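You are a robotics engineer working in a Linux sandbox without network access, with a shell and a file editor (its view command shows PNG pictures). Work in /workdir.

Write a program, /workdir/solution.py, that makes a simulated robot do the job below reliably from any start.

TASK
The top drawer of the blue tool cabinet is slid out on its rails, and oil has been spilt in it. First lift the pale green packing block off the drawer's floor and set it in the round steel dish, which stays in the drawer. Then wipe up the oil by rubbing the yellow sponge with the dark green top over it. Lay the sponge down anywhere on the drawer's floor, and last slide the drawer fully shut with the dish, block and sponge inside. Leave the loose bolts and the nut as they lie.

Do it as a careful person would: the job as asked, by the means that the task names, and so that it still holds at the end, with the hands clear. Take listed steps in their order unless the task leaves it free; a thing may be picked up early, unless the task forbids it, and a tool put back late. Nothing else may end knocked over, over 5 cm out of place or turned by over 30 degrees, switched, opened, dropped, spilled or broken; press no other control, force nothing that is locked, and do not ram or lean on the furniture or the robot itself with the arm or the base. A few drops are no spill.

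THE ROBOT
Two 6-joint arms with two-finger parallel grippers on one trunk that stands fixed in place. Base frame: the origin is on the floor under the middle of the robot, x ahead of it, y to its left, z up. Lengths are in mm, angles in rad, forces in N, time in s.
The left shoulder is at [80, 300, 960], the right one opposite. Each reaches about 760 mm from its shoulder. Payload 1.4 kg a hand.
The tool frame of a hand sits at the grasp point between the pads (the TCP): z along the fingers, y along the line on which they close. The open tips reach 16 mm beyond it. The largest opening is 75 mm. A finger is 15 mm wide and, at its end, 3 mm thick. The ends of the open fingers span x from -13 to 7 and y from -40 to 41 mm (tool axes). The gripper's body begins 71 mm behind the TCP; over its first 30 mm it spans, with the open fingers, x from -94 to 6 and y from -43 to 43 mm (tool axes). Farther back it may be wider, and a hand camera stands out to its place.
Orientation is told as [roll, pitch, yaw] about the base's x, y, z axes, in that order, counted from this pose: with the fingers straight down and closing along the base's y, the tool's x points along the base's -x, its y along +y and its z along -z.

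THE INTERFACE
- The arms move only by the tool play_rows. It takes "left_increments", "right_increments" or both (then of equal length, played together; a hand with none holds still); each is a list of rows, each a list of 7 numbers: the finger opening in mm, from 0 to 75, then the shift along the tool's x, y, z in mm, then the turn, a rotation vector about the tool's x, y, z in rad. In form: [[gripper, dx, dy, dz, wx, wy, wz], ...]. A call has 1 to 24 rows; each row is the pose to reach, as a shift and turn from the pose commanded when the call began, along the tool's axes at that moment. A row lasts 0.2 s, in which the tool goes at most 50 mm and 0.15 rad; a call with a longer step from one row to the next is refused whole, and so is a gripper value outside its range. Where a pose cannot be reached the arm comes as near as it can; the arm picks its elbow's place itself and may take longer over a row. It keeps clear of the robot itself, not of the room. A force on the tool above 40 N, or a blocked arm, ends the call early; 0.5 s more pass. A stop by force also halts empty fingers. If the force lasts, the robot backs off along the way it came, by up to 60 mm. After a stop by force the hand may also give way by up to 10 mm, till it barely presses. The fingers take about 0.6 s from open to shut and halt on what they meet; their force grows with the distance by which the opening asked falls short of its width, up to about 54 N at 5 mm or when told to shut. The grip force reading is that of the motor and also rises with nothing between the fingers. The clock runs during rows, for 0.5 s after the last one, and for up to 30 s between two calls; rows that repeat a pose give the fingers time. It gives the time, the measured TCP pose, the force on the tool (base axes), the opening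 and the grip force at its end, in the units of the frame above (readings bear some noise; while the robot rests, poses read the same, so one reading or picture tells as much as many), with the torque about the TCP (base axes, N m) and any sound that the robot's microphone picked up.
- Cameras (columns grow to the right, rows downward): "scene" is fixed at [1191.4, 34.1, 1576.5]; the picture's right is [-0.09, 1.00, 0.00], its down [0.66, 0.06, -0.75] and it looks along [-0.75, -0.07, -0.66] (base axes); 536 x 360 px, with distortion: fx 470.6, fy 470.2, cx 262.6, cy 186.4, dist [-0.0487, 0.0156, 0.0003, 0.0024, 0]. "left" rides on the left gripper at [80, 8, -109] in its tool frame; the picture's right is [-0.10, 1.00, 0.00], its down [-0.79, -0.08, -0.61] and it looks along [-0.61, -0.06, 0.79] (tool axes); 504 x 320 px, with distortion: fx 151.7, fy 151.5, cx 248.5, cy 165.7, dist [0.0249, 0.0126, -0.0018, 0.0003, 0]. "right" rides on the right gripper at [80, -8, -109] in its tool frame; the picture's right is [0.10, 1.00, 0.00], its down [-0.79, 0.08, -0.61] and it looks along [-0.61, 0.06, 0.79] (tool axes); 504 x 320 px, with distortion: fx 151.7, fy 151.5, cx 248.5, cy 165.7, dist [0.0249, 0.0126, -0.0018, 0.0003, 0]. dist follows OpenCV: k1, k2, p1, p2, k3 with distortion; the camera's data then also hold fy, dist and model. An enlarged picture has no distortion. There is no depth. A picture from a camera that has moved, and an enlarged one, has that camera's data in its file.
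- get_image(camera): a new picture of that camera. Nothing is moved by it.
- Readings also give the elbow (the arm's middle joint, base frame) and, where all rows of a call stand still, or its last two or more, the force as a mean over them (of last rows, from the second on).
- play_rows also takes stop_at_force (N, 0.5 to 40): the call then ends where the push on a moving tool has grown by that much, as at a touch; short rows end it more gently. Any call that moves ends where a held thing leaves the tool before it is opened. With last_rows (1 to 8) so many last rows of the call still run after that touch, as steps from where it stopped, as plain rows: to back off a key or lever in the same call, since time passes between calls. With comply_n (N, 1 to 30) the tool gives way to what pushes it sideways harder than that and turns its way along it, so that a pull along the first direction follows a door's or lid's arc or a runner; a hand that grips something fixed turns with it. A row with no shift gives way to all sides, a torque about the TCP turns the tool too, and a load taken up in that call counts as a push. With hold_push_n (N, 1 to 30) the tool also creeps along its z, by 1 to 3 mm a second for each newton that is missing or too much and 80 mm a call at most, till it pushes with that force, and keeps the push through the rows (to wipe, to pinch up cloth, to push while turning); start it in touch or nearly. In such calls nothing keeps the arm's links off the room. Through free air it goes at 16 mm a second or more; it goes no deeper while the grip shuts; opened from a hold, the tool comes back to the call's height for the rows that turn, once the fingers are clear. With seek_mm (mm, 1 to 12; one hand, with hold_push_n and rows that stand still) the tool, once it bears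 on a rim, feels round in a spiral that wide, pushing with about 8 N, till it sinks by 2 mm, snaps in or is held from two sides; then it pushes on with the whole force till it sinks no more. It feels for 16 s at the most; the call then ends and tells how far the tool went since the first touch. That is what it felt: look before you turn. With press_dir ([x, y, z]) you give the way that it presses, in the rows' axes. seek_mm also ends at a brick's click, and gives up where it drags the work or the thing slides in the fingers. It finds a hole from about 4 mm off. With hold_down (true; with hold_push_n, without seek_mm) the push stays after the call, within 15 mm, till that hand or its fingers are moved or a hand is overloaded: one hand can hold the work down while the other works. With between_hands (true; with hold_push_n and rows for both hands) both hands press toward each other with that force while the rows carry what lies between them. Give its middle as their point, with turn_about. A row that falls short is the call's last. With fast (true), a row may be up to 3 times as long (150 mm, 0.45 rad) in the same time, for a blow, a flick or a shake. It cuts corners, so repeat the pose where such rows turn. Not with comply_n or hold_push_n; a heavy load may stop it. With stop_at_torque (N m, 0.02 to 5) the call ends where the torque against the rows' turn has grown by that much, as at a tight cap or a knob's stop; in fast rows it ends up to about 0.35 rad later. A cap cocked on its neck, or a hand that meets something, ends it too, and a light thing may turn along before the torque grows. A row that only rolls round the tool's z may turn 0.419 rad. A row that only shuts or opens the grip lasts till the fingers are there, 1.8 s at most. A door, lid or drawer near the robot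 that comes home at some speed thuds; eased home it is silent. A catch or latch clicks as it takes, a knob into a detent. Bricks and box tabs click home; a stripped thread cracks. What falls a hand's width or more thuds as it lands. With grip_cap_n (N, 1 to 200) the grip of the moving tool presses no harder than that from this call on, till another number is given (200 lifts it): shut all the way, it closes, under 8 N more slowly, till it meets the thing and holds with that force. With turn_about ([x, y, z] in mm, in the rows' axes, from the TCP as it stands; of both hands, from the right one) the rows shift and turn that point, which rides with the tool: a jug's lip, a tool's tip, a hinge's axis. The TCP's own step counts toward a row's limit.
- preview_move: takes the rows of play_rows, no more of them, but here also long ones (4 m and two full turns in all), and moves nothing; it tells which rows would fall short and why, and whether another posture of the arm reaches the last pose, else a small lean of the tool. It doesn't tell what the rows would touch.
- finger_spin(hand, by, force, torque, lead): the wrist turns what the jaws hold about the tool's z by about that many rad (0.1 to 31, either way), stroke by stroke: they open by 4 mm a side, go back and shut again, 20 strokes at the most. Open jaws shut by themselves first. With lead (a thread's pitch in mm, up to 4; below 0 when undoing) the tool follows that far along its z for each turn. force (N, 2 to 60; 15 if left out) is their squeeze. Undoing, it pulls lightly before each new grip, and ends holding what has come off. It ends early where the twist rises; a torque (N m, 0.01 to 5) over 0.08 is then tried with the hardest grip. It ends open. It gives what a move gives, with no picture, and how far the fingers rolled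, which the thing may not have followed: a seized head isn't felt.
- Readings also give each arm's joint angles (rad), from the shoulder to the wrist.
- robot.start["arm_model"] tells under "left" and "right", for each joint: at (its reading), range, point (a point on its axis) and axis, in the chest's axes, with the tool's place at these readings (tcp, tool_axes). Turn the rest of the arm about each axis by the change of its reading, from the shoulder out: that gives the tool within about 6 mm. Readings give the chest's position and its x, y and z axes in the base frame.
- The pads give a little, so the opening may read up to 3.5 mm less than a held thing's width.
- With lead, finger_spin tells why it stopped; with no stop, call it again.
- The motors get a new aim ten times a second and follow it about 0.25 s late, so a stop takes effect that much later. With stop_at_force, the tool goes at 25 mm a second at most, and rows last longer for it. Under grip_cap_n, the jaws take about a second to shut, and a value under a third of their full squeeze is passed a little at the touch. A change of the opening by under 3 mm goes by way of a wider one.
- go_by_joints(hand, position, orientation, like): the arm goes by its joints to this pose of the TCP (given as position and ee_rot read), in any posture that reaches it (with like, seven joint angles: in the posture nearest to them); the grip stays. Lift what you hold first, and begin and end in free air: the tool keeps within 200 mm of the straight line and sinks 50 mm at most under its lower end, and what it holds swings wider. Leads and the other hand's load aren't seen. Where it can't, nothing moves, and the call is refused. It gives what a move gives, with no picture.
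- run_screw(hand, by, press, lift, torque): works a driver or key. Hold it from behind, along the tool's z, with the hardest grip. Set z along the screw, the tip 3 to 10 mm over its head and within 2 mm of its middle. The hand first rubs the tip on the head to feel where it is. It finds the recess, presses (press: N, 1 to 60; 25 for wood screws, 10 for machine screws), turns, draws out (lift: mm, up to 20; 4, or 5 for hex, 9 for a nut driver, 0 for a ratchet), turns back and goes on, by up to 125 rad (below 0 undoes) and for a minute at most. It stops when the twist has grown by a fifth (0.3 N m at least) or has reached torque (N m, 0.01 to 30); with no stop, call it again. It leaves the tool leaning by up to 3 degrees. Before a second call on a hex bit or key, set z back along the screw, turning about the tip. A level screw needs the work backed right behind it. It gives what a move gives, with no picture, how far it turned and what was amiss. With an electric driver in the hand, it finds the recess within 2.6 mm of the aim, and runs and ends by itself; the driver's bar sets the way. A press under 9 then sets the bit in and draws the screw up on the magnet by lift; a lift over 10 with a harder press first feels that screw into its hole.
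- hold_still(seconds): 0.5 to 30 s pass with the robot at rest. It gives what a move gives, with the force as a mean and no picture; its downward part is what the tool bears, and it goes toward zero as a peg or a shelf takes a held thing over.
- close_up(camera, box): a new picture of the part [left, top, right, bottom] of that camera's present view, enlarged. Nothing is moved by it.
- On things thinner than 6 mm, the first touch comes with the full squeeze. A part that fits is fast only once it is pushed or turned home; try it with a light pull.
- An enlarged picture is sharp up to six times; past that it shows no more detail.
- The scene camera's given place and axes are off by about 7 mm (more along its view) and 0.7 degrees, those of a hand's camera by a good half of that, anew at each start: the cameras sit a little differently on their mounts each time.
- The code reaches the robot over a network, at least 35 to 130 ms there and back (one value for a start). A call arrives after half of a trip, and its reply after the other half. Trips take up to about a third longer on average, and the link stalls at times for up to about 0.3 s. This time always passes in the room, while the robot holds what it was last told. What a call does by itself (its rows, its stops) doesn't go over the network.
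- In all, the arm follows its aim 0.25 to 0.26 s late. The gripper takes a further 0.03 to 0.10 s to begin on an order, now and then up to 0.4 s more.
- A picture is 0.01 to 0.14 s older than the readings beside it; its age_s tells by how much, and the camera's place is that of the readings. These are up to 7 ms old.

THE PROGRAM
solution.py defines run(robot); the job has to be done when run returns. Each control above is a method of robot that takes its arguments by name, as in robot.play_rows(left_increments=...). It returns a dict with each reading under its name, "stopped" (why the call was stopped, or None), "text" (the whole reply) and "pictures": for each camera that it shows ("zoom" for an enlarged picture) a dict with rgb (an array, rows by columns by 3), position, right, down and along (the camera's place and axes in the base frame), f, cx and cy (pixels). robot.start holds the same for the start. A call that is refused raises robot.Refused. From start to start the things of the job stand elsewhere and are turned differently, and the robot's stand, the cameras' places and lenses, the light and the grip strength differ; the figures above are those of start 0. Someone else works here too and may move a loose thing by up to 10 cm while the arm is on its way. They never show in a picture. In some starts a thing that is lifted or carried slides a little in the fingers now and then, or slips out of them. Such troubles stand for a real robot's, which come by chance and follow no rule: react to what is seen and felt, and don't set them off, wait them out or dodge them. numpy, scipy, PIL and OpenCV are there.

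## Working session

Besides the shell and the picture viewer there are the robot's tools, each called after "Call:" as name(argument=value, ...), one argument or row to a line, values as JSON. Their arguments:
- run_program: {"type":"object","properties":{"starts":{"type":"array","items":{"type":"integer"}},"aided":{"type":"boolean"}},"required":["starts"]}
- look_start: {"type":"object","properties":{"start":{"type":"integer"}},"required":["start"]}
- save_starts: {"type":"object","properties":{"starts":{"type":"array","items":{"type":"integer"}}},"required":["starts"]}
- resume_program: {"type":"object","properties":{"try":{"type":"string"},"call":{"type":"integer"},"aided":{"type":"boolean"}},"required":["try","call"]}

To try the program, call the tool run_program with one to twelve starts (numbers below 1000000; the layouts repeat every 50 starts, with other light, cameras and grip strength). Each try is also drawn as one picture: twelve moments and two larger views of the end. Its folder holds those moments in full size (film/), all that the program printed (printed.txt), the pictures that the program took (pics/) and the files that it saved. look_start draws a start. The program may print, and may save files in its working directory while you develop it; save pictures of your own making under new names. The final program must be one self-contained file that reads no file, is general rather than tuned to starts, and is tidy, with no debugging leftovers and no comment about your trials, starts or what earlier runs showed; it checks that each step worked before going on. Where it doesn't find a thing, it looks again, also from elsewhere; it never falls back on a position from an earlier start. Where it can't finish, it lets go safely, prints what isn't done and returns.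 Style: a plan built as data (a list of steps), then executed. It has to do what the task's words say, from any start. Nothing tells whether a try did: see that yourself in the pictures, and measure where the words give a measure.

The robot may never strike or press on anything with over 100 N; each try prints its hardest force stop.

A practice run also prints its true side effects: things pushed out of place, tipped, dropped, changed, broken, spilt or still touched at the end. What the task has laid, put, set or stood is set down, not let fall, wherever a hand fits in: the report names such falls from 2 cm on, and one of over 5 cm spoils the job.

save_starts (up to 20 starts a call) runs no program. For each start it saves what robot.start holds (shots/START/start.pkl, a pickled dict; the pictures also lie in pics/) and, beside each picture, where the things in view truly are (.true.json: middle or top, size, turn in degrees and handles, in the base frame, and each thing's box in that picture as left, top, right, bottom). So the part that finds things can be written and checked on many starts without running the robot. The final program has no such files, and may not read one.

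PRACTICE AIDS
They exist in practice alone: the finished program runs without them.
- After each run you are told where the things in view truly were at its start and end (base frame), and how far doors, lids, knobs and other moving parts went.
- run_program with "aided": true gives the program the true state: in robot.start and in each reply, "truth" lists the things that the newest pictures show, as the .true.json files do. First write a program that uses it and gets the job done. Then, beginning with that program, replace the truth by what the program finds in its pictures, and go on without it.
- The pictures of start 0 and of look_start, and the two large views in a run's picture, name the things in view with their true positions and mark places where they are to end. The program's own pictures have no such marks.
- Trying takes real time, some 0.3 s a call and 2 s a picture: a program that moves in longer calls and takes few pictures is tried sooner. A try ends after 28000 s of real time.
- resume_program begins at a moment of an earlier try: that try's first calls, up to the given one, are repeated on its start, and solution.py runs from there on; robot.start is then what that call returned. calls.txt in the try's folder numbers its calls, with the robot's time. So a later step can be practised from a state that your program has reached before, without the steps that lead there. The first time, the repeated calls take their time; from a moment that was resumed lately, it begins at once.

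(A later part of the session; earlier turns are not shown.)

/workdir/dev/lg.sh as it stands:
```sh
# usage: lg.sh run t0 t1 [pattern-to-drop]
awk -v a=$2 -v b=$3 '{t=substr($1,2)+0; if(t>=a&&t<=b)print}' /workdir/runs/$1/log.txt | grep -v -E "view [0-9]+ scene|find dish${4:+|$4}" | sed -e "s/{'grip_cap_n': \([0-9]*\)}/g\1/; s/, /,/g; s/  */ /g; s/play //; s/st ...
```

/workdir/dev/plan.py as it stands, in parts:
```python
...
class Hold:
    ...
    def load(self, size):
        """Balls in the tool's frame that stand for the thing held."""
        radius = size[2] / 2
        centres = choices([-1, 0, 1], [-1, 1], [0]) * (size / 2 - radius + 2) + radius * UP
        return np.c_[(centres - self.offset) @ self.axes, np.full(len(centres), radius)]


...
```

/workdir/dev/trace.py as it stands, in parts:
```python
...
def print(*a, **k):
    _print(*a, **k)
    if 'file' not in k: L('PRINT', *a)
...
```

View /workdir/runs/041_start29/film.png

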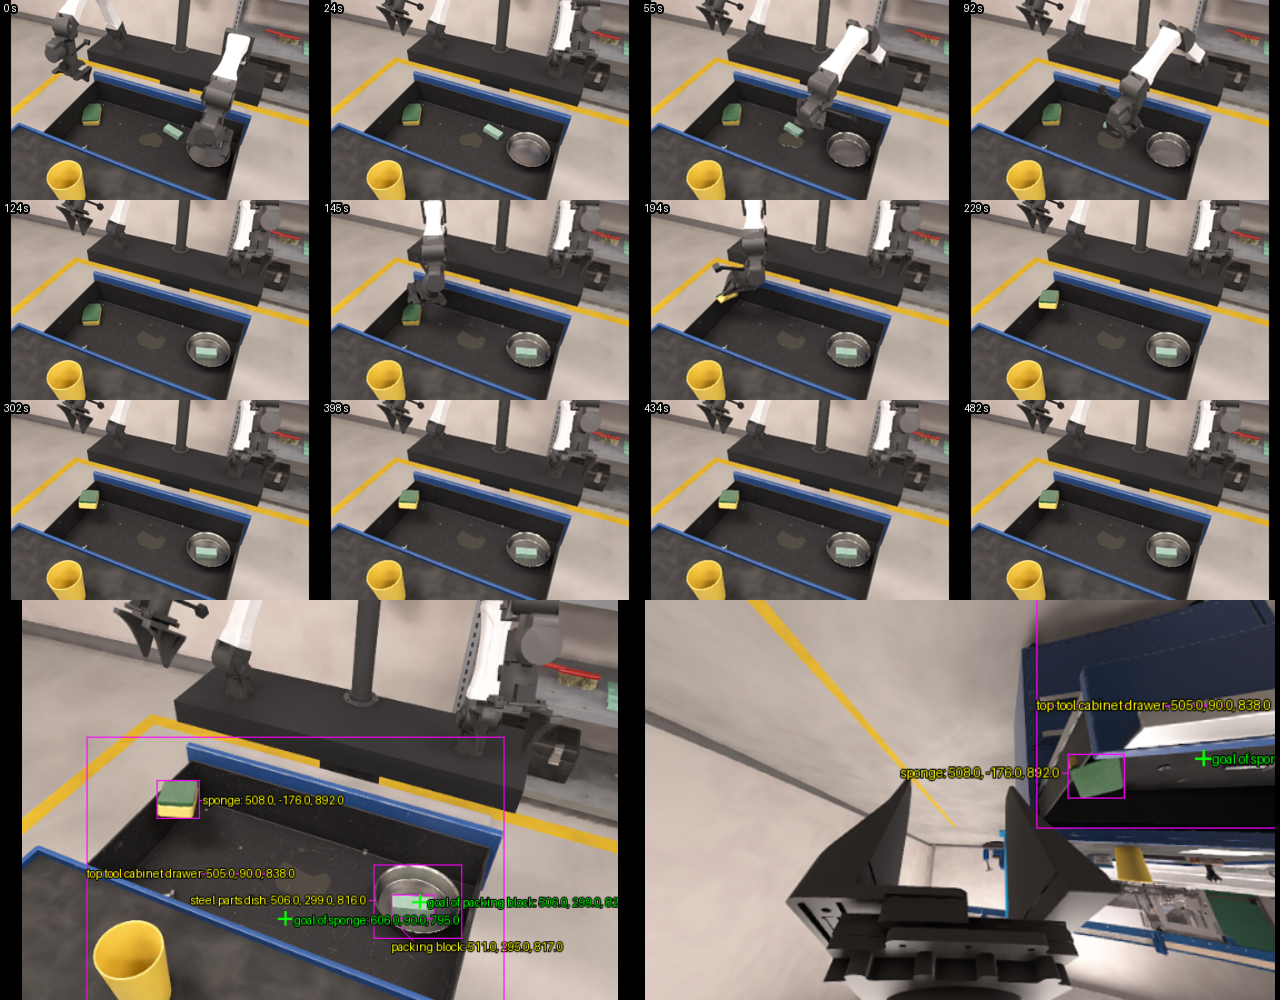

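```bash
cd /workdir; echo 29; sh dev/lg.sh 041_start29 153 230 "register|view" | head -60; echo 37; sh dev/lg.sh 041_start37 158 252 "register|view" | head -60
```

```text
29
[153] r 16 [323,464,240] err [-2,1,6] w 70.0 F [2,1,3] 
[153] slid 0.0
[153] find block ([106,-205,0],-73,'')
[153] find block ([95,-207,0],-73,'')
[153] find sponge ([98,269,0],26,'')
[153] oil 1644 ([45,-48],[123,52]) []
[153] oil 1644 ([45,-48],[123,52]) []
[153] pinch 1.0s right [26,1,37] tilt 34 roll 20 ease 5.0
[163] r 31 [88,280,151] err [1,0,3] w 70.0 F [-3,-2,0] 
[163] find sponge ([83,276,0],27,'')
[166] r 11 [76,257,86] err [0,0,2] w 70.0 F [-2,-2,1] 
[167] r 3 [74,256,73] err [-1,0,0] w 70.0 F [2,2,1] 
[167] find sponge ([95,267,0],26,'')
[168] r 1 [77,257,69] err [2,1,-3] w 70.0 F [-6,-4,-1] 
[169] r 1 [76,257,69] err [0,1,-3] w 70.0 F [-2,-2,0] 
[170] r 1 [74,257,69] err [-1,0,-3] w 70.0 F [9,6,-1] 
[171] r 1 [77,257,71] err [1,0,-1] w 70.0 F [-2,-1,0] 
[172] r 1 [74,256,74] err [-1,0,1] w 70.0 F [-2,-3,-1] 
[172] find sponge ([98,269,0],26,'')
[174] r 6 [74,255,55] err [-1,-2,10] w 70.0 F [-3,-3,1] 
[175] r 4 [75,256,37] err [0,-1,0] w 70.0 F [0,0,1] 
[177] r 7 push [74,256,28] err [-1,0,-9] w 70.0 F [-2,-2,2] 
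[179] r 7 push [73,257,27] err [-1,0,-1] w 70.0 F [-1,0,5] 
[181] r 8 push [71,258,22] err [-1,2,-4] w 70.4 F [-3,0,6] 
[184] r 6 g200 [76,265,26] err [4,7,3] w 10.0 F [-4,-1,8] 
[186] r 7 [79,265,33] err [4,0,-38] w 9.6 F [0,0,-1] 
[188] r 6 [79,264,58] err [3,-2,-13] w 9.6 F [-1,-2,-4] 
[189] r 2 [76,264,69] err [0,-1,-1] w 9.6 F [0,-2,-4] 
[190] r 5 push [80,261,92] err [-6,0,23] w 9.2 F [4,2,-2] 
[192] r 6 push [83,267,111] err [-3,-10,18] w 9.2 F [10,7,-3] 
[194] r 8 push [91,277,137] err [-5,-8,26] w 8.8 F [8,6,-2] 
[196] r 9 push [99,280,146] err [-17,-5,8] w 9.2 F [7,6,-5] 
[196] r 23 push [100,281,147] err [-66,-4,1] w 9.2 F [9,5,-4] 
[197] r 23 push [102,283,149] err [-64,-2,2] w 9.2 F [9,4,-5] 
[198] r 22 push [104,283,149] err [-62,-2,1] w 9.2 F [9,4,-5] 
[199] r 21 push [105,284,150] err [-61,-1,1] w 9.2 F [9,5,-5] 
[200] r 21 push [105,284,151] err [-60,-1,1] w 9.2 F [8,4,-7] 
[200] r 21 push [107,285,152] err [-59,0,1] w 9.2 F [10,5,-6] 
[201] r 20 push [108,285,153] err [-58,0,1] w 9.2 F [9,4,-6] 
[202] r 20 push [109,286,153] err [-57,1,0] w 9.2 F [11,5,-6] 
[203] r 20 push [110,287,156] err [-56,2,2] w 9.2 F [11,5,-6] 
[203] r 19 push [111,288,156] err [-55,3,1] w 9.2 F [10,5,-6] 
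[204] r 19 push [113,287,157] err [-53,2,1] w 9.2 F [0,-3,-10] 
[205] r 18 push [113,287,157] err [-52,2,0] w 9.2 F [10,4,-6] 
[206] r 18 push [114,288,158] err [-51,3,0] w 9.2 F [10,5,-6] 
[207] r 18 push [116,288,158] err [-50,3,1] w 9.2 F [11,4,-7] 
[207] r 17 push [116,289,159] err [-49,4,1] w 9.2 F [10,5,-8] 
[208] r 17 push [117,289,159] err [-49,4,0] w 9.2 F [11,5,-7] 
[213] r 22 [88,269,102] err [12,12,36] w 8.8 F [-2,0,2] 
[215] r 7 push [88,269,100] err [0,0,-2] w 8.8 F [0,2,3] 
[217] r 6 g200 [82,263,103] err [-6,-6,3] w 69.6 F [1,2,3] 
[219] r 8 [91,273,122] err [9,10,-31] w 69.6 F [0,0,-1] 
[221] r 5 [87,270,143] err [5,7,-11] w 69.6 F [-1,-1,-3] 
[222] r 2 [81,265,160] err [-1,2,7] w 69.6 F [3,1,0] 
[229] r 31 [342,456,239] err [0,-2,4] w 69.6 F [0,2,0] 
[229] slid 0.0
[229] find block ([106,-205,0],-74,'')
[229] find block ([95,-207,0],-74,'')
[229] find sponge None
[229] plan_survey 0.3s [79,-44,92] tilt 18 roll -1 ease 45.0
37
[158] r 2 [132,229,77] err [1,0,1] w 69.7 F [-11,-5,1] 
[158] find sponge ([137,257,0],61,'')
[158] r 1 [130,228,78] err [-2,-1,1] w 69.7 F [0,1,2] 
[159] r 1 [132,229,74] err [0,0,-2] w 69.7 F [-4,0,2] 
[159] find sponge ([137,252,0],60,'')
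[161] r 6 [130,230,55] err [-1,2,7] w 69.7 F [-1,0,3] 
[162] r 3 [131,232,46] err [0,3,6] w 69.7 F [-3,-1,4] 
[163] r 2 [132,232,44] err [1,3,3] w 69.7 F [-8,-4,4] 
[164] r 1 [131,230,43] err [0,2,2] w 69.7 F [-2,-2,4] 
[166] r 7 push [131,230,41] err [0,0,-2] w 69.7 F [-4,-2,5] 
[168] r 8 push [131,232,34] err [-1,2,-7] w 69.7 F [-3,-1,7] 
[170] r 6 g200 [134,231,25] err [4,-1,-10] w 0.0 F [-3,0,6] 
[172] r 7 [141,227,33] err [7,-4,-37] w 0.0 F [-1,0,-2] 
[174] r 6 [139,230,57] err [5,-1,-13] w 0.0 F [-2,-1,-3] 
[175] r 2 [138,233,67] err [4,2,-3] w 0.0 F [-3,-3,-2] 
[178] r 12 push [128,256,98] err [11,-5,31] w 0.0 F [-18,-8,-5] 
[180] r 8 push [128,246,100] err [10,9,2] w 0.0 F [1,-5,-7] 
[182] r 5 push [129,241,106] err [11,4,6] w 0.0 F [10,-3,-8] 
[184] r 6 push [130,233,112] err [13,4,6] w 0.0 F [-1,-10,-11] 
[185] r 3 push [132,233,116] err [4,-4,3] w 0.0 F [20,1,-11] 
[187] r 7 push [132,244,126] err [4,-9,10] w 0.0 F [-4,-8,-17] 
[190] r 9 push [152,251,107] err [14,-18,-19] w 0.0 F [-8,-5,-5] the right arm stopped: row 9 (right hand): the arm was blocked; 
[193] r 14 push [146,239,128] err [28,10,22] w 0.0 F [6,-6,-12] 
[195] r 8 push [144,247,131] err [6,-14,2] w 0.0 F [-1,-5,-14] 
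[197] r 6 push [143,253,138] err [6,-8,7] w 0.0 F [10,-2,-18] 
[200] r 9 push [162,256,112] err [14,-21,-26] w 0.0 F [-9,-6,-6] the right arm stopped: row 9 (right hand): the arm was blocked; 
[204] r 18 push [148,240,133] err [31,11,21] w 0.0 F [-3,-11,-15] 
[207] r 9 push [153,242,135] err [5,-11,2] w 0.0 F [16,0,-15] 
[210] r 9 push [164,246,111] err [27,-15,-24] w 0.0 F [-3,-4,-7] the right arm stopped: row 9 (right hand): the arm was blocked; 
[213] r 13 push [153,242,130] err [26,5,20] w 0.0 F [10,-2,-12] 
[215] r 9 push [146,249,136] err [9,-12,5] w 0.0 F [-1,-8,-17] 
[217] r 6 push [151,254,140] err [3,-7,4] w 0.0 F [18,2,-15] 
[220] r 8 push [165,255,113] err [17,-22,-26] w 0.0 F [-6,-4,-6] the right arm stopped: row 8 (right hand): the arm was blocked; 
[223] r 13 push [152,248,132] err [24,3,19] w 0.0 F [-14,-13,-15] 
[225] r 8 push [145,251,135] err [8,-10,3] w 0.0 F [8,-3,-15] 
[228] r 14 [126,249,119] err [-6,20,48] w 0.0 F [3,-4,-7] 
[230] r 7 push [120,251,111] err [-6,2,-7] w 0.0 F [-4,-6,-5] 
[232] r 7 push [113,252,102] err [-7,1,-9] w 0.0 F [-11,-8,-3] 
[234] r 7 push [106,252,93] err [-7,1,-9] w 0.0 F [-4,-6,-2] 
[236] r 7 push [99,253,83] err [-7,0,-10] w 0.0 F [-15,-8,-1] 
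[238] r 7 push [95,252,76] err [-3,-1,-7] w 0.0 F [-11,-6,0] 
[240] r 7 push [93,253,71] err [-3,1,-5] w 0.0 F [-7,-4,1] 
[242] r 6 g200 [75,247,87] err [-18,-6,16] w 70.0 F [-2,-2,0] 
[245] r 8 [74,247,126] err [-1,1,-11] w 70.0 F [-2,0,-2] 
[246] r 2 [75,246,139] err [0,0,2] w 70.0 F [8,3,-3] 
[252] r 25 [528,85,243] err [-3,3,9] w 70.0 F [2,0,3] 
[252] slid 1.0
[252] find block ([113,-239,0],89,'')
[252] find block ([103,-228,0],89,'')
[252] find sponge ([133,252,0],53,'')
[252] oil 1664 ([39,-48],[131,52]) [[-55,44,8],[-49,200,16]]
[252] pinch 1.0s right [19,10,40] tilt 44 roll -29 ease 3.8
[252] PRINT Trying to wipe up the oil and lay the sponge down: no hand has room at the sponge
[252] slid 1.0
[252] find block ([112,-234,0],89,'')
[252] find block ([103,-225,0],89,'')
[252] find sponge ([133,252,0],53,'')
[252] oil 1671 ([39,-48],[131,52]) [[-55,45,7],[-49,200,16]]
[252] oil 1671 ([39,-48],[131,52]) [[-55,45,7],[-49,200,16]]
[252] pinch 1.0s right [19,9,41] tilt 44 roll -29 ease 3.8
```

```bash
cd /workdir; for s in 18 43; do echo $s; grep -n -E "pinch|plan_aside" runs/041_start$s/log.txt; done; cat dev/e16.py
```

```text
18
78:[84] pinch 1.0s right [17, 8, 39] tilt 40 roll -25 ease 6.5
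123:[142] plan_aside 1.1s [70, 129, 39] tilt 40 roll -25 ease 8.8
287:[401] plan_aside 0.9s [-3, -78, 28] tilt 38 roll 7 ease 15.0
43
92:[112] pinch 1.2s right [20, 16, 38] tilt 36 roll -23 ease 5.0
129:[165] plan_aside 1.0s [72, 122, 38] tilt 36 roll -23 ease 15.0
289:[408] plan_aside 0.9s [15, -83, 28] tilt 38 roll 7 ease 15.0

def run(robot):
    try: run_(robot)
    except Setback as e: print(e)
def run_(robot):
    job = Job(robot); job.get_ready(); site = job.site; site.look(); d = site.drawer
    def T():
        robot.get_image(camera='scene'); r = robot.get_image(camera=job.hand.side); t = {t['name']: t for t in r['truth']}.get('sponge')
        return loc(np.array(t['centre'])) if t else None
    site.locate('sponge'); s = site.things['sponge']; cs = d.local(s.world(choices([-43, 43], [-28, 28], [0])))
    depth = cs[:, :2] - [FRONT, SIDE]; k, ax = np.unravel_index(depth.argmax(), depth.shape); A = cs[k].copy(); A[ax] = [FRONT, SIDE][ax]; A = d.world(A) + 15 * UP; n = -d.axes[:, ax]
    hand, hold, e, x, _ = max((plan_pinch(job.hands, site, o) for o in (50., 70.)), key=lambda p: p[-1]); x = x[None]
    pos, rot = job.reach('sponge', hand, hold, max(e, 4))
    hand.line(pos + 8 * UP, rot, step=5); hand.settle(pos, rot, 2); z = hand.pos[2] - pos[2]
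    hand.touch_down(); hand.play([hand.pos] * 8, push=8); hand.grip(0.0)
    hand.grip(0.0); z = hand.pos[2] - FLOOR - tip_depth(rot, hand.width)
    print('A', loc(A), hand.side, f'e{e:.0f}', ang(rot), R(x[0, 3:]), 'z', round(z), 'w', hand.width, T())
    def turned(p):
        def rate(hand, x):
            r = turn(x) @ rot; e = comfort(hand, site.obstacles('sponge'), np.tile(p, (len(x), 1)), r, 10.0, 10); return e + 4 * np.minimum(e - 8, 0) - strain(x, 0.3), e
        _, x, e = best_of([hand], rate, [-0.9] * 3, [0.9] * 3); return turn(x[0]) @ rot
    r0 = np.linalg.norm(hand.pos - A); side = (hand.pos - A) * LEVEL
    def say(tag, note=''): print(' ', tag, R((hand.pos - A) @ d.axes), 'w', hand.width, 'F', R(hand.force @ d.axes), T(), note)
    for share, h in [(1, 50), (1, 85), (0.9, 110)]:
        p = A + share * side + h * UP; hand.line(p, turned(p), step=4)
    say('arc'); along = d.axes[:, 1 - ax]; r = turned(A + 130 * UP + 25 * n); out = []
    for k in range(24):
        f = 8 if k < 2 else 12 if k < 8 else 16 if k < 14 else 20 if k < 20 else 25; here = hand.pos; sw = (-1) ** k * 40; t = np.arange(1, 21)[:, None] / 20
        goal = A + sw * along; ds = np.arange(15, 90, 5.); gap = hand.clearance(site.obstacles('sponge'), goal * LEVEL + here[2] * UP + np.outer(ds, n), np.tile(hand.rot, (len(ds), 1, 1)), 8.)[0]
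        goal = goal + n * ds[np.argmax(np.minimum(gap, 8))]
        if ax == 0: goal -= along * max(0, d.local(goal)[1] - 265)
        fix = (goal - here) * LEVEL; spin = Rotation.from_matrix(r @ hand.rot.T).as_rotvec()
        P = here + t * fix; Q = turn(t * spin * 0.5) @ hand.rot; P = hand.kin.within_reach(P, Q)
        rows = np.c_[np.zeros(20), (P - here) @ hand.rot, Rotation.from_matrix(hand.rot.T @ Q).as_rotvec()]
        rep = robot.play_rows(**{hand.side + '_increments': rows.tolist()}, hold_push_n=f, press_dir=(UP @ hand.rot).tolist()); hand.note(rep)
        out.append(f"{(hand.pos - A) @ along:.0f}/{(hand.pos - A)[2]:.0f}/{hand.force[2]:.0f}" + ((rep['stopped'] or '')[37:47]))
        if k % 6 == 5: print(*out, T()); out = []
        if hand.pos[2] > FLOOR + 230 or 'left the' in (rep['stopped'] or ''): break
    print(*out, T())
```

```bash
cd /workdir; python - <<'E'
import pickle,numpy as np
m=pickle.load(open('runs/041_start29/moves.pkl','rb'))
k=[i for i,x in enumerate(m) if x['push'] and x['push']<0]
for i in k[2:6]:
    print(m[i]['text'][:900]); print('--')
m=pickle.load(open('runs/041_start37/moves.pkl','rb'))
k=[i for i,x in enumerate(m) if x['push'] and x['push']<0]
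print(m[k[6]]['text'][:900])
E
for s in 18 43; do echo $s; done; sh dev/lg.sh 041_start18 100 165 "register|view|find" | head -40; sh dev/lg.sh 041_start43 128 190 "register|view|find" | head -40
```

```text
t: 194.2
left_position: [276.1, 365.3, 1033.3]
left_ee_rot: [-0.004, -0.499, 0.3]
left_force: [-0.1, 0.4, 1.7]
left_moment: [0.03, 0.05, 0.01]
left_width: 52.0
left_finger_force: 0.1
left_joint angles: [-0.295, -0.447, 0.0, 1.988, 1.1, 1.569, 0.003]
left_elbow: [-29.9, 273.0, 1198.1]
right_position: [523.7, -188.0, 932.2]
right_ee_rot: [0.366, 0.434, 2.585]
right_force: [7.6, 5.8, -2.4]
right_moment: [0.01, -0.21, -0.05]
right_width: 8.8
right_finger_force: 45.2
right_joint angles: [0.494, 0.852, 0.0, 0.984, 1.442, 2.117, -1.972]
right_elbow: [252.1, -196.1, 1134.0]
right joints allow a turn about the tool's z of: [0.175, 0.0]
chest position: [0.3, -0.0, 960.1]
chest axes: [[1.0, 0.0, -0.0001], [0.0, 1.0, 0.0], [0.0001, 0.0, 1.0]]
--
t: 195.6
left_position: [276.1, 365.3, 1033.3]
left_ee_rot: [-0.004, -0.499, 0.3]
left_force: [0.4, -0.4, 0.9]
left_moment: [0.01, 0.03, -0.03]
left_width: 52.0
left_finger_force: 0.0
left_joint angles: [-0.295, -0.447, 0.0, 1.988, 1.1, 1.569, 0.003]
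left_elbow: [-29.9, 273.0, 1198.1]
right_position: [516.3, -191.1, 940.6]
right_ee_rot: [0.368, 0.428, 2.585]
right_force: [7.2, 5.7, -4.7]
right_moment: [0.04, -0.22, 0.02]
right_width: 9.2
right_finger_force: 45.4
right_joint angles: [0.494, 0.812, 0.0, 1.018, 1.452, 2.112, -1.97]
right_elbow: [245.9, -200.0, 1142.0]
right hand out of reach, approached as far as the arm can: row 4 (row 4: joint 4 at its end (1 is at the shoulder); short by 1.0 mm and 0.0 rad)
right joints allow a turn about the tool's z of: [0.0, 0.0]
chest position: [0.3, -0.0, 960.1]
chest axes: [[1.0, 0.0, -0.0002], [0.0, 1.0, 0.0], [0.0002, 0.0, 1.0]]
--
t: 196.4
left_position: [276.1, 365.3, 1033.3]
left_ee_rot: [-0.005, -0.499, 0.3]
left_force: [0.4, 0.2, 1.4]
left_moment: [0.0, 0.05, -0.03]
left_width: 52.0
left_finger_force: 0.0
left_joint angles: [-0.295, -0.447, 0.0, 1.988, 1.1, 1.569, 0.003]
left_elbow: [-29.9, 273.0, 1198.1]
right_position: [515.1, -191.9, 942.1]
right_ee_rot: [0.368, 0.428, 2.583]
right_force: [9.1, 5.2, -4.5]
right_moment: [0.06, -0.21, 0.05]
right_width: 9.2
right_finger_force: 45.6
right_joint angles: [0.494, 0.805, 0.0, 1.025, 1.452, 2.112, -1.969]
right_elbow: [245.1, -200.0, 1143.0]
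right hand out of reach, approached as far as the arm can: row 1 (row 1: joint 4 at its end (1 is at the shoulder); short by 1.0 mm and 0.0 rad)
right joints allow a turn about the tool's z of: [0.0, 0.0]
chest position: [0.3, -0.0, 960.1]
chest axes: [[1.0, 0.0, -0.0002], [0.0, 1.0, 0.0], [0.0002, 0.0, 1.0]]
--
t: 197.2
left_position: [276.1, 365.3, 1033.3]
left_ee_rot: [-0.005, -0.499, 0.3]
left_force: [0.8, 0.6, 1.2]
left_moment: [-0.03, 0.05, -0.03]
left_width: 52.0
left_finger_force: 0.0
left_joint angles: [-0.295, -0.447, 0.0, 1.988, 1.1, 1.569, 0.005]
left_elbow: [-29.9, 273.0, 1198.1]
right_position: [512.8, -193.3, 943.8]
right_ee_rot: [0.37, 0.428, 2.583]
right_force: [8.7, 4.1, -5.0]
right_moment: [0.06, -0.17, 0.03]
right_width: 9.2
right_finger_force: 45.9
right_joint angles: [0.494, 0.792, 0.0, 1.04, 1.452, 2.112, -1.969]
right_elbow: [243.1, -201.0, 1145.0]
right hand out of reach, approached as far as the arm can: row 1 (row 1: joint 4 at its end (1 is at the shoulder); short by 1.0 mm and 0.0 rad)
right joints allow a turn about the tool's z of: [0.0, 0.0]
chest position: [0.4, -0.0, 960.1]
chest axes: [[1.0, 0.0, -0.0002], [0.0, 1.0, 0.0], [0.0002, 0.0, 1.0]]
--
t: 189.8
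left_position: [273.2, 366.2, 1030.9]
left_ee_rot: [-0.014, -0.494, 0.298]
left_force: [0.5, 0.4, 0.4]
left_moment: [0.0, -0.05, -0.02]
left_width: 52.4
left_finger_force: 0.1
left_joint angles: [-0.314, -0.452, 0.0, 1.998, 1.101, 1.548, -0.014]
left_elbow: [-30.9, 270.0, 1196.9]
right_position: [657.9, -217.6, 901.7]
right_ee_rot: [-0.426, 0.461, 1.914]
right_force: [-7.7, -5.4, -5.3]
right_moment: [-0.17, 0.15, -0.12]
right_width: 0.0
right_finger_force: 46.7
right_joint angles: [0.311, 0.967, 0.0, 0.949, 0.745, 1.972, -1.805]
right_elbow: [286.1, -226.8, 1109.9]
right joints allow a turn about the tool's z of: [0.698, -0.175]
chest position: [0.0, 0.1, 959.9]
chest axes: [[1.0, 0.0, -0.0001], [0.0, 1.0, 0.0001], [0.0001, -0.0001, 1.0]]
stops so far: 1
stopped in row 9 (right hand): the arm was blocked; the commanded pose is now the measured one
18
43
[100] r 2 [128,233,76] err [-1,0,1] w 70.3 F [11,5,-1] 
[100] r 1 [129,233,74] err [0,0,0] w 70.3 F [9,5,0] 
[102] r 2 [132,231,64] err [2,-2,-10] w 70.3 F [-1,0,-1] 
[103] r 3 [128,234,77] err [-1,1,2] w 70.3 F [10,5,-2] 
[104] r 1 [129,233,82] err [0,0,7] w 70.3 F [-9,-5,0] 
[105] r 2 [129,233,79] err [-1,1,5] w 70.3 F [2,2,0] 
[106] r 1 [130,232,76] err [1,0,2] w 70.3 F [1,0,2] 
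[107] r 6 [128,234,50] err [-2,1,4] w 70.3 F [-1,-1,2] 
[109] r 3 [128,233,39] err [-1,0,0] w 70.3 F [2,1,1] 
[111] r 7 push [127,234,37] err [-1,1,-2] w 70.3 F [5,4,3] 
[113] r 8 push [126,235,36] err [-1,1,-2] w 70.3 F [-3,0,9] 
[116] r 6 g200 [123,237,34] err [-3,1,-2] w 12.2 F [-9,-4,6] 
[118] r 7 [127,234,41] err [4,-2,-38] w 12.2 F [5,2,-3] 
[120] r 6 [129,234,56] err [6,-2,-22] w 12.2 F [13,6,-4] 
[121] r 4 [127,234,66] err [4,-2,-12] w 11.8 F [4,2,-6] 
[123] r 4 push [135,232,74] err [-1,3,8] w 11.8 F [17,6,-6] 
[124] r 5 push [134,230,85] err [8,9,11] w 11.8 F [-6,-10,-9] 
[125] r 2 push [134,228,83] err [-2,-1,-2] w 11.8 F [16,1,-9] 
[127] r 6 push [134,224,91] err [8,11,8] w 11.8 F [10,-5,-12] 
[128] r 2 push [135,225,90] err [-1,-4,-1] w 11.8 F [18,0,-12] 
[130] r 8 push [135,219,100] err [9,14,10] w 11.4 F [9,-9,-14] 
[132] r 4 push [135,221,102] err [-1,-8,2] w 11.4 F [24,2,-14] 
[133] r 3 push [135,224,106] err [-1,-5,4] w 11.4 F [24,0,-14] 
[134] r 2 push [137,223,106] err [1,2,0] w 11.0 F [8,-7,-16] 
[135] r 3 push [139,225,116] err [3,-4,10] w 10.3 F [2,-11,-17] 
[136] r 3 push [143,226,116] err [-3,-3,0] w 10.3 F [26,3,-16] 
[137] r 2 push [144,226,118] err [-2,-3,2] w 10.3 F [20,0,-15] 
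[138] r 2 push [146,227,118] err [0,-2,1] w 10.3 F [14,-4,-16] 
[139] r 1 push [141,228,176] err [-5,-1,58] w 9.9 F [18,3,-5] 
[142] r 9 push [158,208,270] err [-8,-13,94] w 9.9 F [8,6,3] 
[142] plan_aside 1.1s [70,129,39] tilt 40 roll -25 ease 8.8
[144] r 6 [95,145,218] err [15,1,0] w 9.9 F [-11,-7,-5] 
[146] r 7 [89,142,208] err [23,-6,-17] w 9.9 F [6,4,2] 
[148] r 6 [90,141,215] err [24,-7,-10] w 9.9 F [-6,-5,-3] 
[150] r 6 [91,141,203] err [25,-7,-22] w 9.9 F [6,5,2] 
[152] r 7 [91,141,214] err [25,-6,-11] w 9.9 F [7,5,2] 
[154] r 6 [91,141,211] err [25,-6,-14] w 9.9 F [7,4,2] 
[156] r 10 [66,147,130] err [0,-1,12] w 9.9 F [-10,-7,-2] 
[160] r 18 [66,133,52] err [-4,4,9] w 9.9 F [-3,-2,4] 
[162] r 7 push [65,134,42] err [-1,1,-10] w 9.9 F [-5,-4,3] 
[128] r 2 [126,231,77] err [0,0,3] w 69.6 F [-5,-3,0] 
[128] r 1 [126,231,72] err [0,0,-1] w 69.6 F [0,2,0] 
[129] r 1 [125,231,71] err [-1,0,-3] w 69.6 F [3,2,2] 
[130] r 1 [126,230,67] err [1,0,-7] w 69.6 F [4,2,0] 
[131] r 2 [128,230,66] err [2,-1,-8] w 69.6 F [-3,0,-2] 
[132] r 2 [126,231,72] err [0,0,-1] w 69.6 F [-2,0,-2] 
[134] r 6 [124,232,60] err [-2,2,14] w 69.6 F [2,1,1] 
[136] r 5 [125,233,47] err [-1,2,10] w 69.6 F [-13,-5,2] 
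[137] r 2 [125,233,44] err [-1,2,6] w 69.6 F [-2,-1,3] 
[138] r 2 [125,232,42] err [-1,2,4] w 69.6 F [-3,-2,5] 
[139] r 1 [125,232,39] err [-1,1,2] w 69.6 F [-7,-4,4] 
[141] r 7 push [125,232,37] err [0,1,-2] w 69.6 F [-4,-2,6] 
[143] r 8 push [125,233,28] err [-1,0,-9] w 69.6 F [-1,1,7] 
[146] r 6 g200 [128,235,29] err [3,2,1] w 6.4 F [-4,-1,6] 
[148] r 7 [134,231,37] err [6,-4,-37] w 6.4 F [-2,0,-1] 
[150] r 6 [133,233,59] err [5,-2,-15] w 6.4 F [5,2,-2] 
[151] r 3 [132,235,67] err [5,0,-7] w 6.4 F [0,-1,-4] 
[154] r 11 push [136,221,92] err [9,16,25] w 6.4 F [7,-2,-5] 
[155] r 3 push [139,217,105] err [3,4,13] w 6.4 F [8,-2,-4] 
[157] r 5 push [140,213,115] err [4,8,10] w 6.4 F [7,-4,-7] 
[158] r 3 push [142,212,130] err [-4,-1,15] w 6.4 F [14,0,-5] 
[160] r 9 push [158,214,156] err [-8,1,26] w 6.4 F [17,-2,-7] 
[163] r 8 push [169,207,212] err [-8,-22,56] w 6.0 F [-9,-5,-4] 
[165] r 10 push [192,208,270] err [-4,-5,58] w 6.0 F [-6,-2,-4] 
[165] plan_aside 1.0s [72,122,38] tilt 36 roll -23 ease 15.0
[168] r 7 [100,146,214] err [14,3,-3] w 6.0 F [0,0,1] 
[170] r 7 [96,142,208] err [25,-5,-17] w 6.0 F [1,0,-1] 
[172] r 7 [95,139,208] err [24,-7,-17] w 6.0 F [2,1,1] 
[174] r 7 [97,139,213] err [26,-8,-12] w 6.0 F [-4,-3,-4] 
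[176] r 6 [96,139,212] err [25,-8,-13] w 6.0 F [4,1,1] 
[178] r 6 [96,140,214] err [24,-7,-11] w 6.0 F [-11,-7,-6] 
[181] r 10 [70,147,128] err [-1,0,11] w 6.0 F [-2,-1,1] 
[185] r 19 [70,124,45] err [-2,3,3] w 6.0 F [1,0,2] 
[187] r 7 push [67,125,34] err [-2,0,-10] w 6.0 F [-1,-1,3] 
[189] r 7 push [67,126,31] err [-1,1,-3] w 5.6 F [-1,-1,5] 
```

```bash
cd /workdir; cat dev/kin.py dev/geo.py
```

```text
import collections
import contextlib
import copy
import itertools

import numpy as np
import cv2
from scipy import ndimage, sparse, spatial
from scipy.sparse import csgraph
from scipy.spatial.transform import Rotation

DOWN = np.diag([-1.0, 1.0, -1.0])


def turn(vector):
    vector = np.asarray(vector, float)
    return Rotation.from_rotvec(vector.reshape(-1, 3)).as_matrix().reshape(vector.shape + (3,))


def about_z(angle):
    return turn(np.multiply.outer(angle, [0.0, 0.0, 1.0]))


def tool_pose(reply, side):
    rot = Rotation.from_euler("xyz", reply[side + "_ee_rot"]).as_matrix() @ DOWN
    return np.array(reply[side + "_position"], float), rot


class Kinematics:
    """Closed-form kinematics of one arm; a posture is (swing, shoulder, elbow, wrist pitch, wrist yaw, roll)."""

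    def __init__(self, start, side):
        model = start["arm_model"][side]
        point = np.array(model["point"]) + start["chest position"]
        axis, at, axes = np.array(model["axis"]), np.array(model["at"]), np.array(model["tool_axes"])
        self.base = np.array([point[0][0], point[0][1], point[1][2]])
        self.offset = np.linalg.norm((point[1] - point[0])[:2])
        upper, fore = point[3] - point[1], point[4] - point[3]
        self.upper, self.fore = np.linalg.norm(upper), np.linalg.norm(fore)
        self.reach = self.upper + self.fore - 12
        self.crook = at[3] - np.arccos(upper @ fore / self.upper / self.fore)
        wrist = point[5] + axis[5] * ((point[6] - point[5]) @ axis[5])
        self.link = np.linalg.norm(wrist - point[4])
        self.tcp = (np.array(model["tcp"]) + start["chest position"] - wrist) @ axes
        limits = np.array(model["range"])[[0, 1, 3, 4, 5, 6]]
        limits[0] = np.sort(limits[0] * axis[0][2])
        limits[4] -= np.pi / 2
        self.limits = limits

    def inverse(self, pos, rot):
        """Postures for TCP poses, and the room (rad, or 200 mm of stretch) that each leaves to the nearest limit."""
        wrist = pos - rot @ self.tcp - self.base
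        swing = np.arctan2(wrist[..., 1], wrist[..., 0])
        local = about_z(-swing) @ rot
        pitch = np.arctan2(local[..., 0, 2], local[..., 2, 2]) % (2 * np.pi)
        yaw = np.arcsin(np.clip(local[..., 1, 2], -1, 1))
        roll = np.arctan2(local[..., 1, 0], local[..., 1, 1])
        out = np.hypot(wrist[..., 0], wrist[..., 1]) - self.offset - self.link * np.sin(pitch)
        up = wrist[..., 2] - self.link * np.cos(pitch)
        cosine = (out ** 2 + up ** 2 - self.upper ** 2 - self.fore ** 2) / (2 * self.upper * self.fore)
        bend = np.arccos(np.clip(cosine, -1, 1))
        shoulder = np.arctan2(out, up) - np.arctan2(self.fore * np.sin(bend), self.upper + self.fore * np.cos(bend))
        elbow = bend + self.crook
        posture = np.stack([swing, shoulder, elbow, pitch - shoulder - elbow, yaw, roll], -1)
        room = np.minimum(posture - self.limits[:, 0], self.limits[:, 1] - posture) - 0.04
        room[..., 2] = np.minimum(self.limits[2, 1] - elbow - 0.04, (self.reach - np.hypot(out, up) - 4) / 200)
        return posture, room.min(-1)

    def within_reach(self, pos, rot):
        """Positions drawn in just so far that the elbow stays bent: on a straight arm the force reading runs wild."""
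        posture = self.inverse(pos, rot)[0]
        joints = self.joints(posture)
        stretch = pos - self.forward(posture)[0] + joints[..., 2, :] - joints[..., 0, :]
        return pos - stretch * np.maximum(1 - self.reach / np.linalg.norm(stretch, axis=-1, keepdims=True), 0)

    def joints(self, posture):
        """The shoulder, elbow, pitch joint and wrist points."""
        swing, shoulder, elbow, wrist = np.moveaxis(posture[..., :4], -1, 0)
        angles = np.stack([np.full_like(swing, np.pi / 2), shoulder, shoulder + elbow - self.crook, shoulder + elbow + wrist], -1)
        lengths = [self.offset, self.upper, self.fore, self.link]
        out, up = np.cumsum(lengths * np.sin(angles), -1), np.cumsum(lengths * np.cos(angles), -1)
        return self.base + np.stack([out * np.cos(swing)[..., None], out * np.sin(swing)[..., None], up], -1)

    def forward(self, posture):
        rot = (about_z(posture[..., 0]) @ turn(np.multiply.outer(posture[..., 1:4].sum(-1), [0.0, 1.0, 0.0]))
               @ turn(np.multiply.outer(posture[..., 4], [-1.0, 0.0, 0.0])) @ about_z(posture[..., 5]))
        return self.joints(posture)[..., 3, :] + rot @ self.tcp, rot

FLOOR = 795.0
FRONT, SIDE, FACE, TRAVEL = 201.0, 300.0, -152.0, 375.0
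HANDLE, HANDLE_Z = 255.0, 912.0
DISH_RADIUS, DISH_HEIGHT, DISH_FLOOR, DISH_BASE = 74.0, 42.0, 62.0, 14.0
SIZES = {"block": np.array([72.0, 40.0, 16.0]), "sponge": np.array([90.0, 60.0, 31.0])}
TIP, OPEN, ARM_RADIUS = 16.0, 75.0, 48.0
UP, LEVEL = np.array([0.0, 0.0, 1.0]), np.array([1.0, 1.0, 0.0])

# Boxes (low corner, high corner) in the drawer's frame: u out along the rails, v across, z up.
SLIDING = np.array([[[FRONT, -315, 780], [219, 315, 932]], [[219, -300, 895], [HANDLE, 300, 922]],
                    [[FACE, SIDE, 780], [FRONT, SIDE + 3, 899]], [[FACE, -SIDE - 3, 780], [FRONT, -SIDE, 899]]])
STANDING = np.array([[[-620, -342, 0], [FACE, 342, 969]], [[-620, -330, 960], [-240, 330, 1065]],
                     [[-620, -330, 960], [-370, 330, 1260]]], float)

# Balls (x, y, z, radius) in the tool's frame; a finger's y counts from its pad.
FINGER = np.array([[4, 1.5, 13, 3], [-7, 1.5, 13, 3], [3, 3, 0, 4], [-17, 3, 0, 4], [1, 6, -18, 6], [-30, 5, -18, 5],
                   [-2, 10, -36, 9], [-25, 10, -36, 9], [-48, 8, -38, 8], [-4, 17, -58, 12], [-30, 17, -58, 12],
                   [-58, 15, -60, 11], [-88, 13, -63, 9]], float)
BODY = np.array([[x, y, -79, 11] for x in (-84, -44, -4) for y in (-34, 0, 34)]
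                + [[-44, 0, z, 31] for z in (-105, -135, -165)]
                + [[-82, 0, -102, 17], [10, 0, -118, 10], [35, 0, -118, 10], [60, 0, -118, 11], [86, 0, -120, 21]], float)


def choices(*values):
    return np.stack(np.meshgrid(*values, indexing="ij"), -1).reshape(-1, len(values))


def hand_balls(opening):
    finger = FINGER + [0, opening / 2, 0, 0]
    return np.vstack([finger, finger * [1, -1, 1, 1], BODY])


def box_distance(points, boxes):
    points = np.ascontiguousarray(np.moveaxis(points, -1, 0), np.float32)
    nearest = np.inf
    for low, high in boxes.tolist():
        beyond = np.array([np.maximum(a - p, p - b) for a, b, p in zip(low, high, points)])
        nearest = np.minimum(nearest, np.sqrt((np.maximum(beyond, 0) ** 2).sum(0)) + np.minimum(beyond.max(0), 0))
    return nearest


class Drawer:
    """The frame of the fully open drawer, and how far it has slid in from there."""

    def __init__(self, x, y, heading):
        self.origin, self.axes, self.heading = np.array([x, y, 0.0]), about_z(heading), heading
        self.slid = 0.0

    def local(self, points):
        return (points - self.origin) @ self.axes

    def world(self, points):
        return np.asarray(points, float) @ self.axes.T + self.origin

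    def boxes(self):
        return np.vstack([SLIDING - [self.slid, 0, 0], STANDING])


class Obstacles:
    """The furniture, the dish, and upright posts (x, y, radius, height) that stand for other things in the drawer."""

    def __init__(self, drawer, dish=None, posts=()):
        self.drawer, self.dish, self.posts = drawer, dish, posts

    def distance(self, points):
        gap = box_distance(self.drawer.local(points), self.drawer.boxes())
        low = points[..., 2] < FLOOR + DISH_HEIGHT + 60
        x, y, z = (points[low] - FLOOR * UP).T.astype(np.float32)
        sides = [(np.hypot(x - a, y - b) - radius, z - height) for a, b, radius, height in self.posts]
        if self.dish is not None:
            out = np.hypot(x - self.dish[0], y - self.dish[1])
            wall = np.interp(z, [DISH_BASE, DISH_HEIGHT], [DISH_FLOOR, DISH_RADIUS - 2])
            sides.append((np.maximum(wall - out, out - DISH_RADIUS), z - DISH_HEIGHT))
        nearest = gap[low]
        for beside, above in sides:
            apart = np.hypot(np.maximum(beside, 0), np.maximum(above, 0))
            nearest = np.minimum(nearest, apart + np.minimum(np.maximum(beside, above), 0))
        gap[low] = nearest
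        return gap


def search(score, low, high, tribes=16, count=240, rounds=14):
    """The best point of a box for a vectorised score: tribes spread along the first axis evolve, the worst die out."""
    rng = np.random.default_rng(0)
    low, span = np.array(low, float), np.subtract(high, low)
    points = rng.random((tribes, 2 * count, len(low)))
    points[..., 0] = (points[..., 0] + np.arange(tribes)[:, None]) / tribes
    for spread in np.geomspace(0.15, 0.008, rounds):
        values = score((low + points * span).reshape(-1, len(low))).reshape(points.shape[:2])
        alive = np.argsort(-values.max(1))[:max(2, int(0.88 * len(points)))]
        elite = points[alive[:, None], np.argsort(-values[alive])[:, :count // 20]]
        fresh = np.tile(elite, (1, 19, 1))
        fresh += rng.normal(size=fresh.shape) * spread * rng.random(fresh.shape[:2] + (1,)) * np.r_[0.4, [1.5] * (len(low) - 1)]
        points = np.clip(np.concatenate([elite, fresh], 1), 0, 1)
    return low + elite[0, 0] * span, values.max()


def apply(rot, vector):
    return (rot @ np.asarray(vector, float)[..., None])[..., 0]


def tool_axes(yaw, pitch, roll):
    return about_z(yaw) @ turn(np.multiply.outer(roll, [1, 0, 0])) @ turn(np.multiply.outer(pitch, [0, 1, 0])) @ DOWN


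def tip_depth(rot, opening):
    """How far the lowest corner of the fingertips lies below the TCP."""
    down = -rot[..., 2, :]
    return TIP * down[..., 2] + np.maximum(7 * down[..., 0], -10 * down[..., 0]) + np.abs(down[..., 1]) * (opening / 2 + 2)
```

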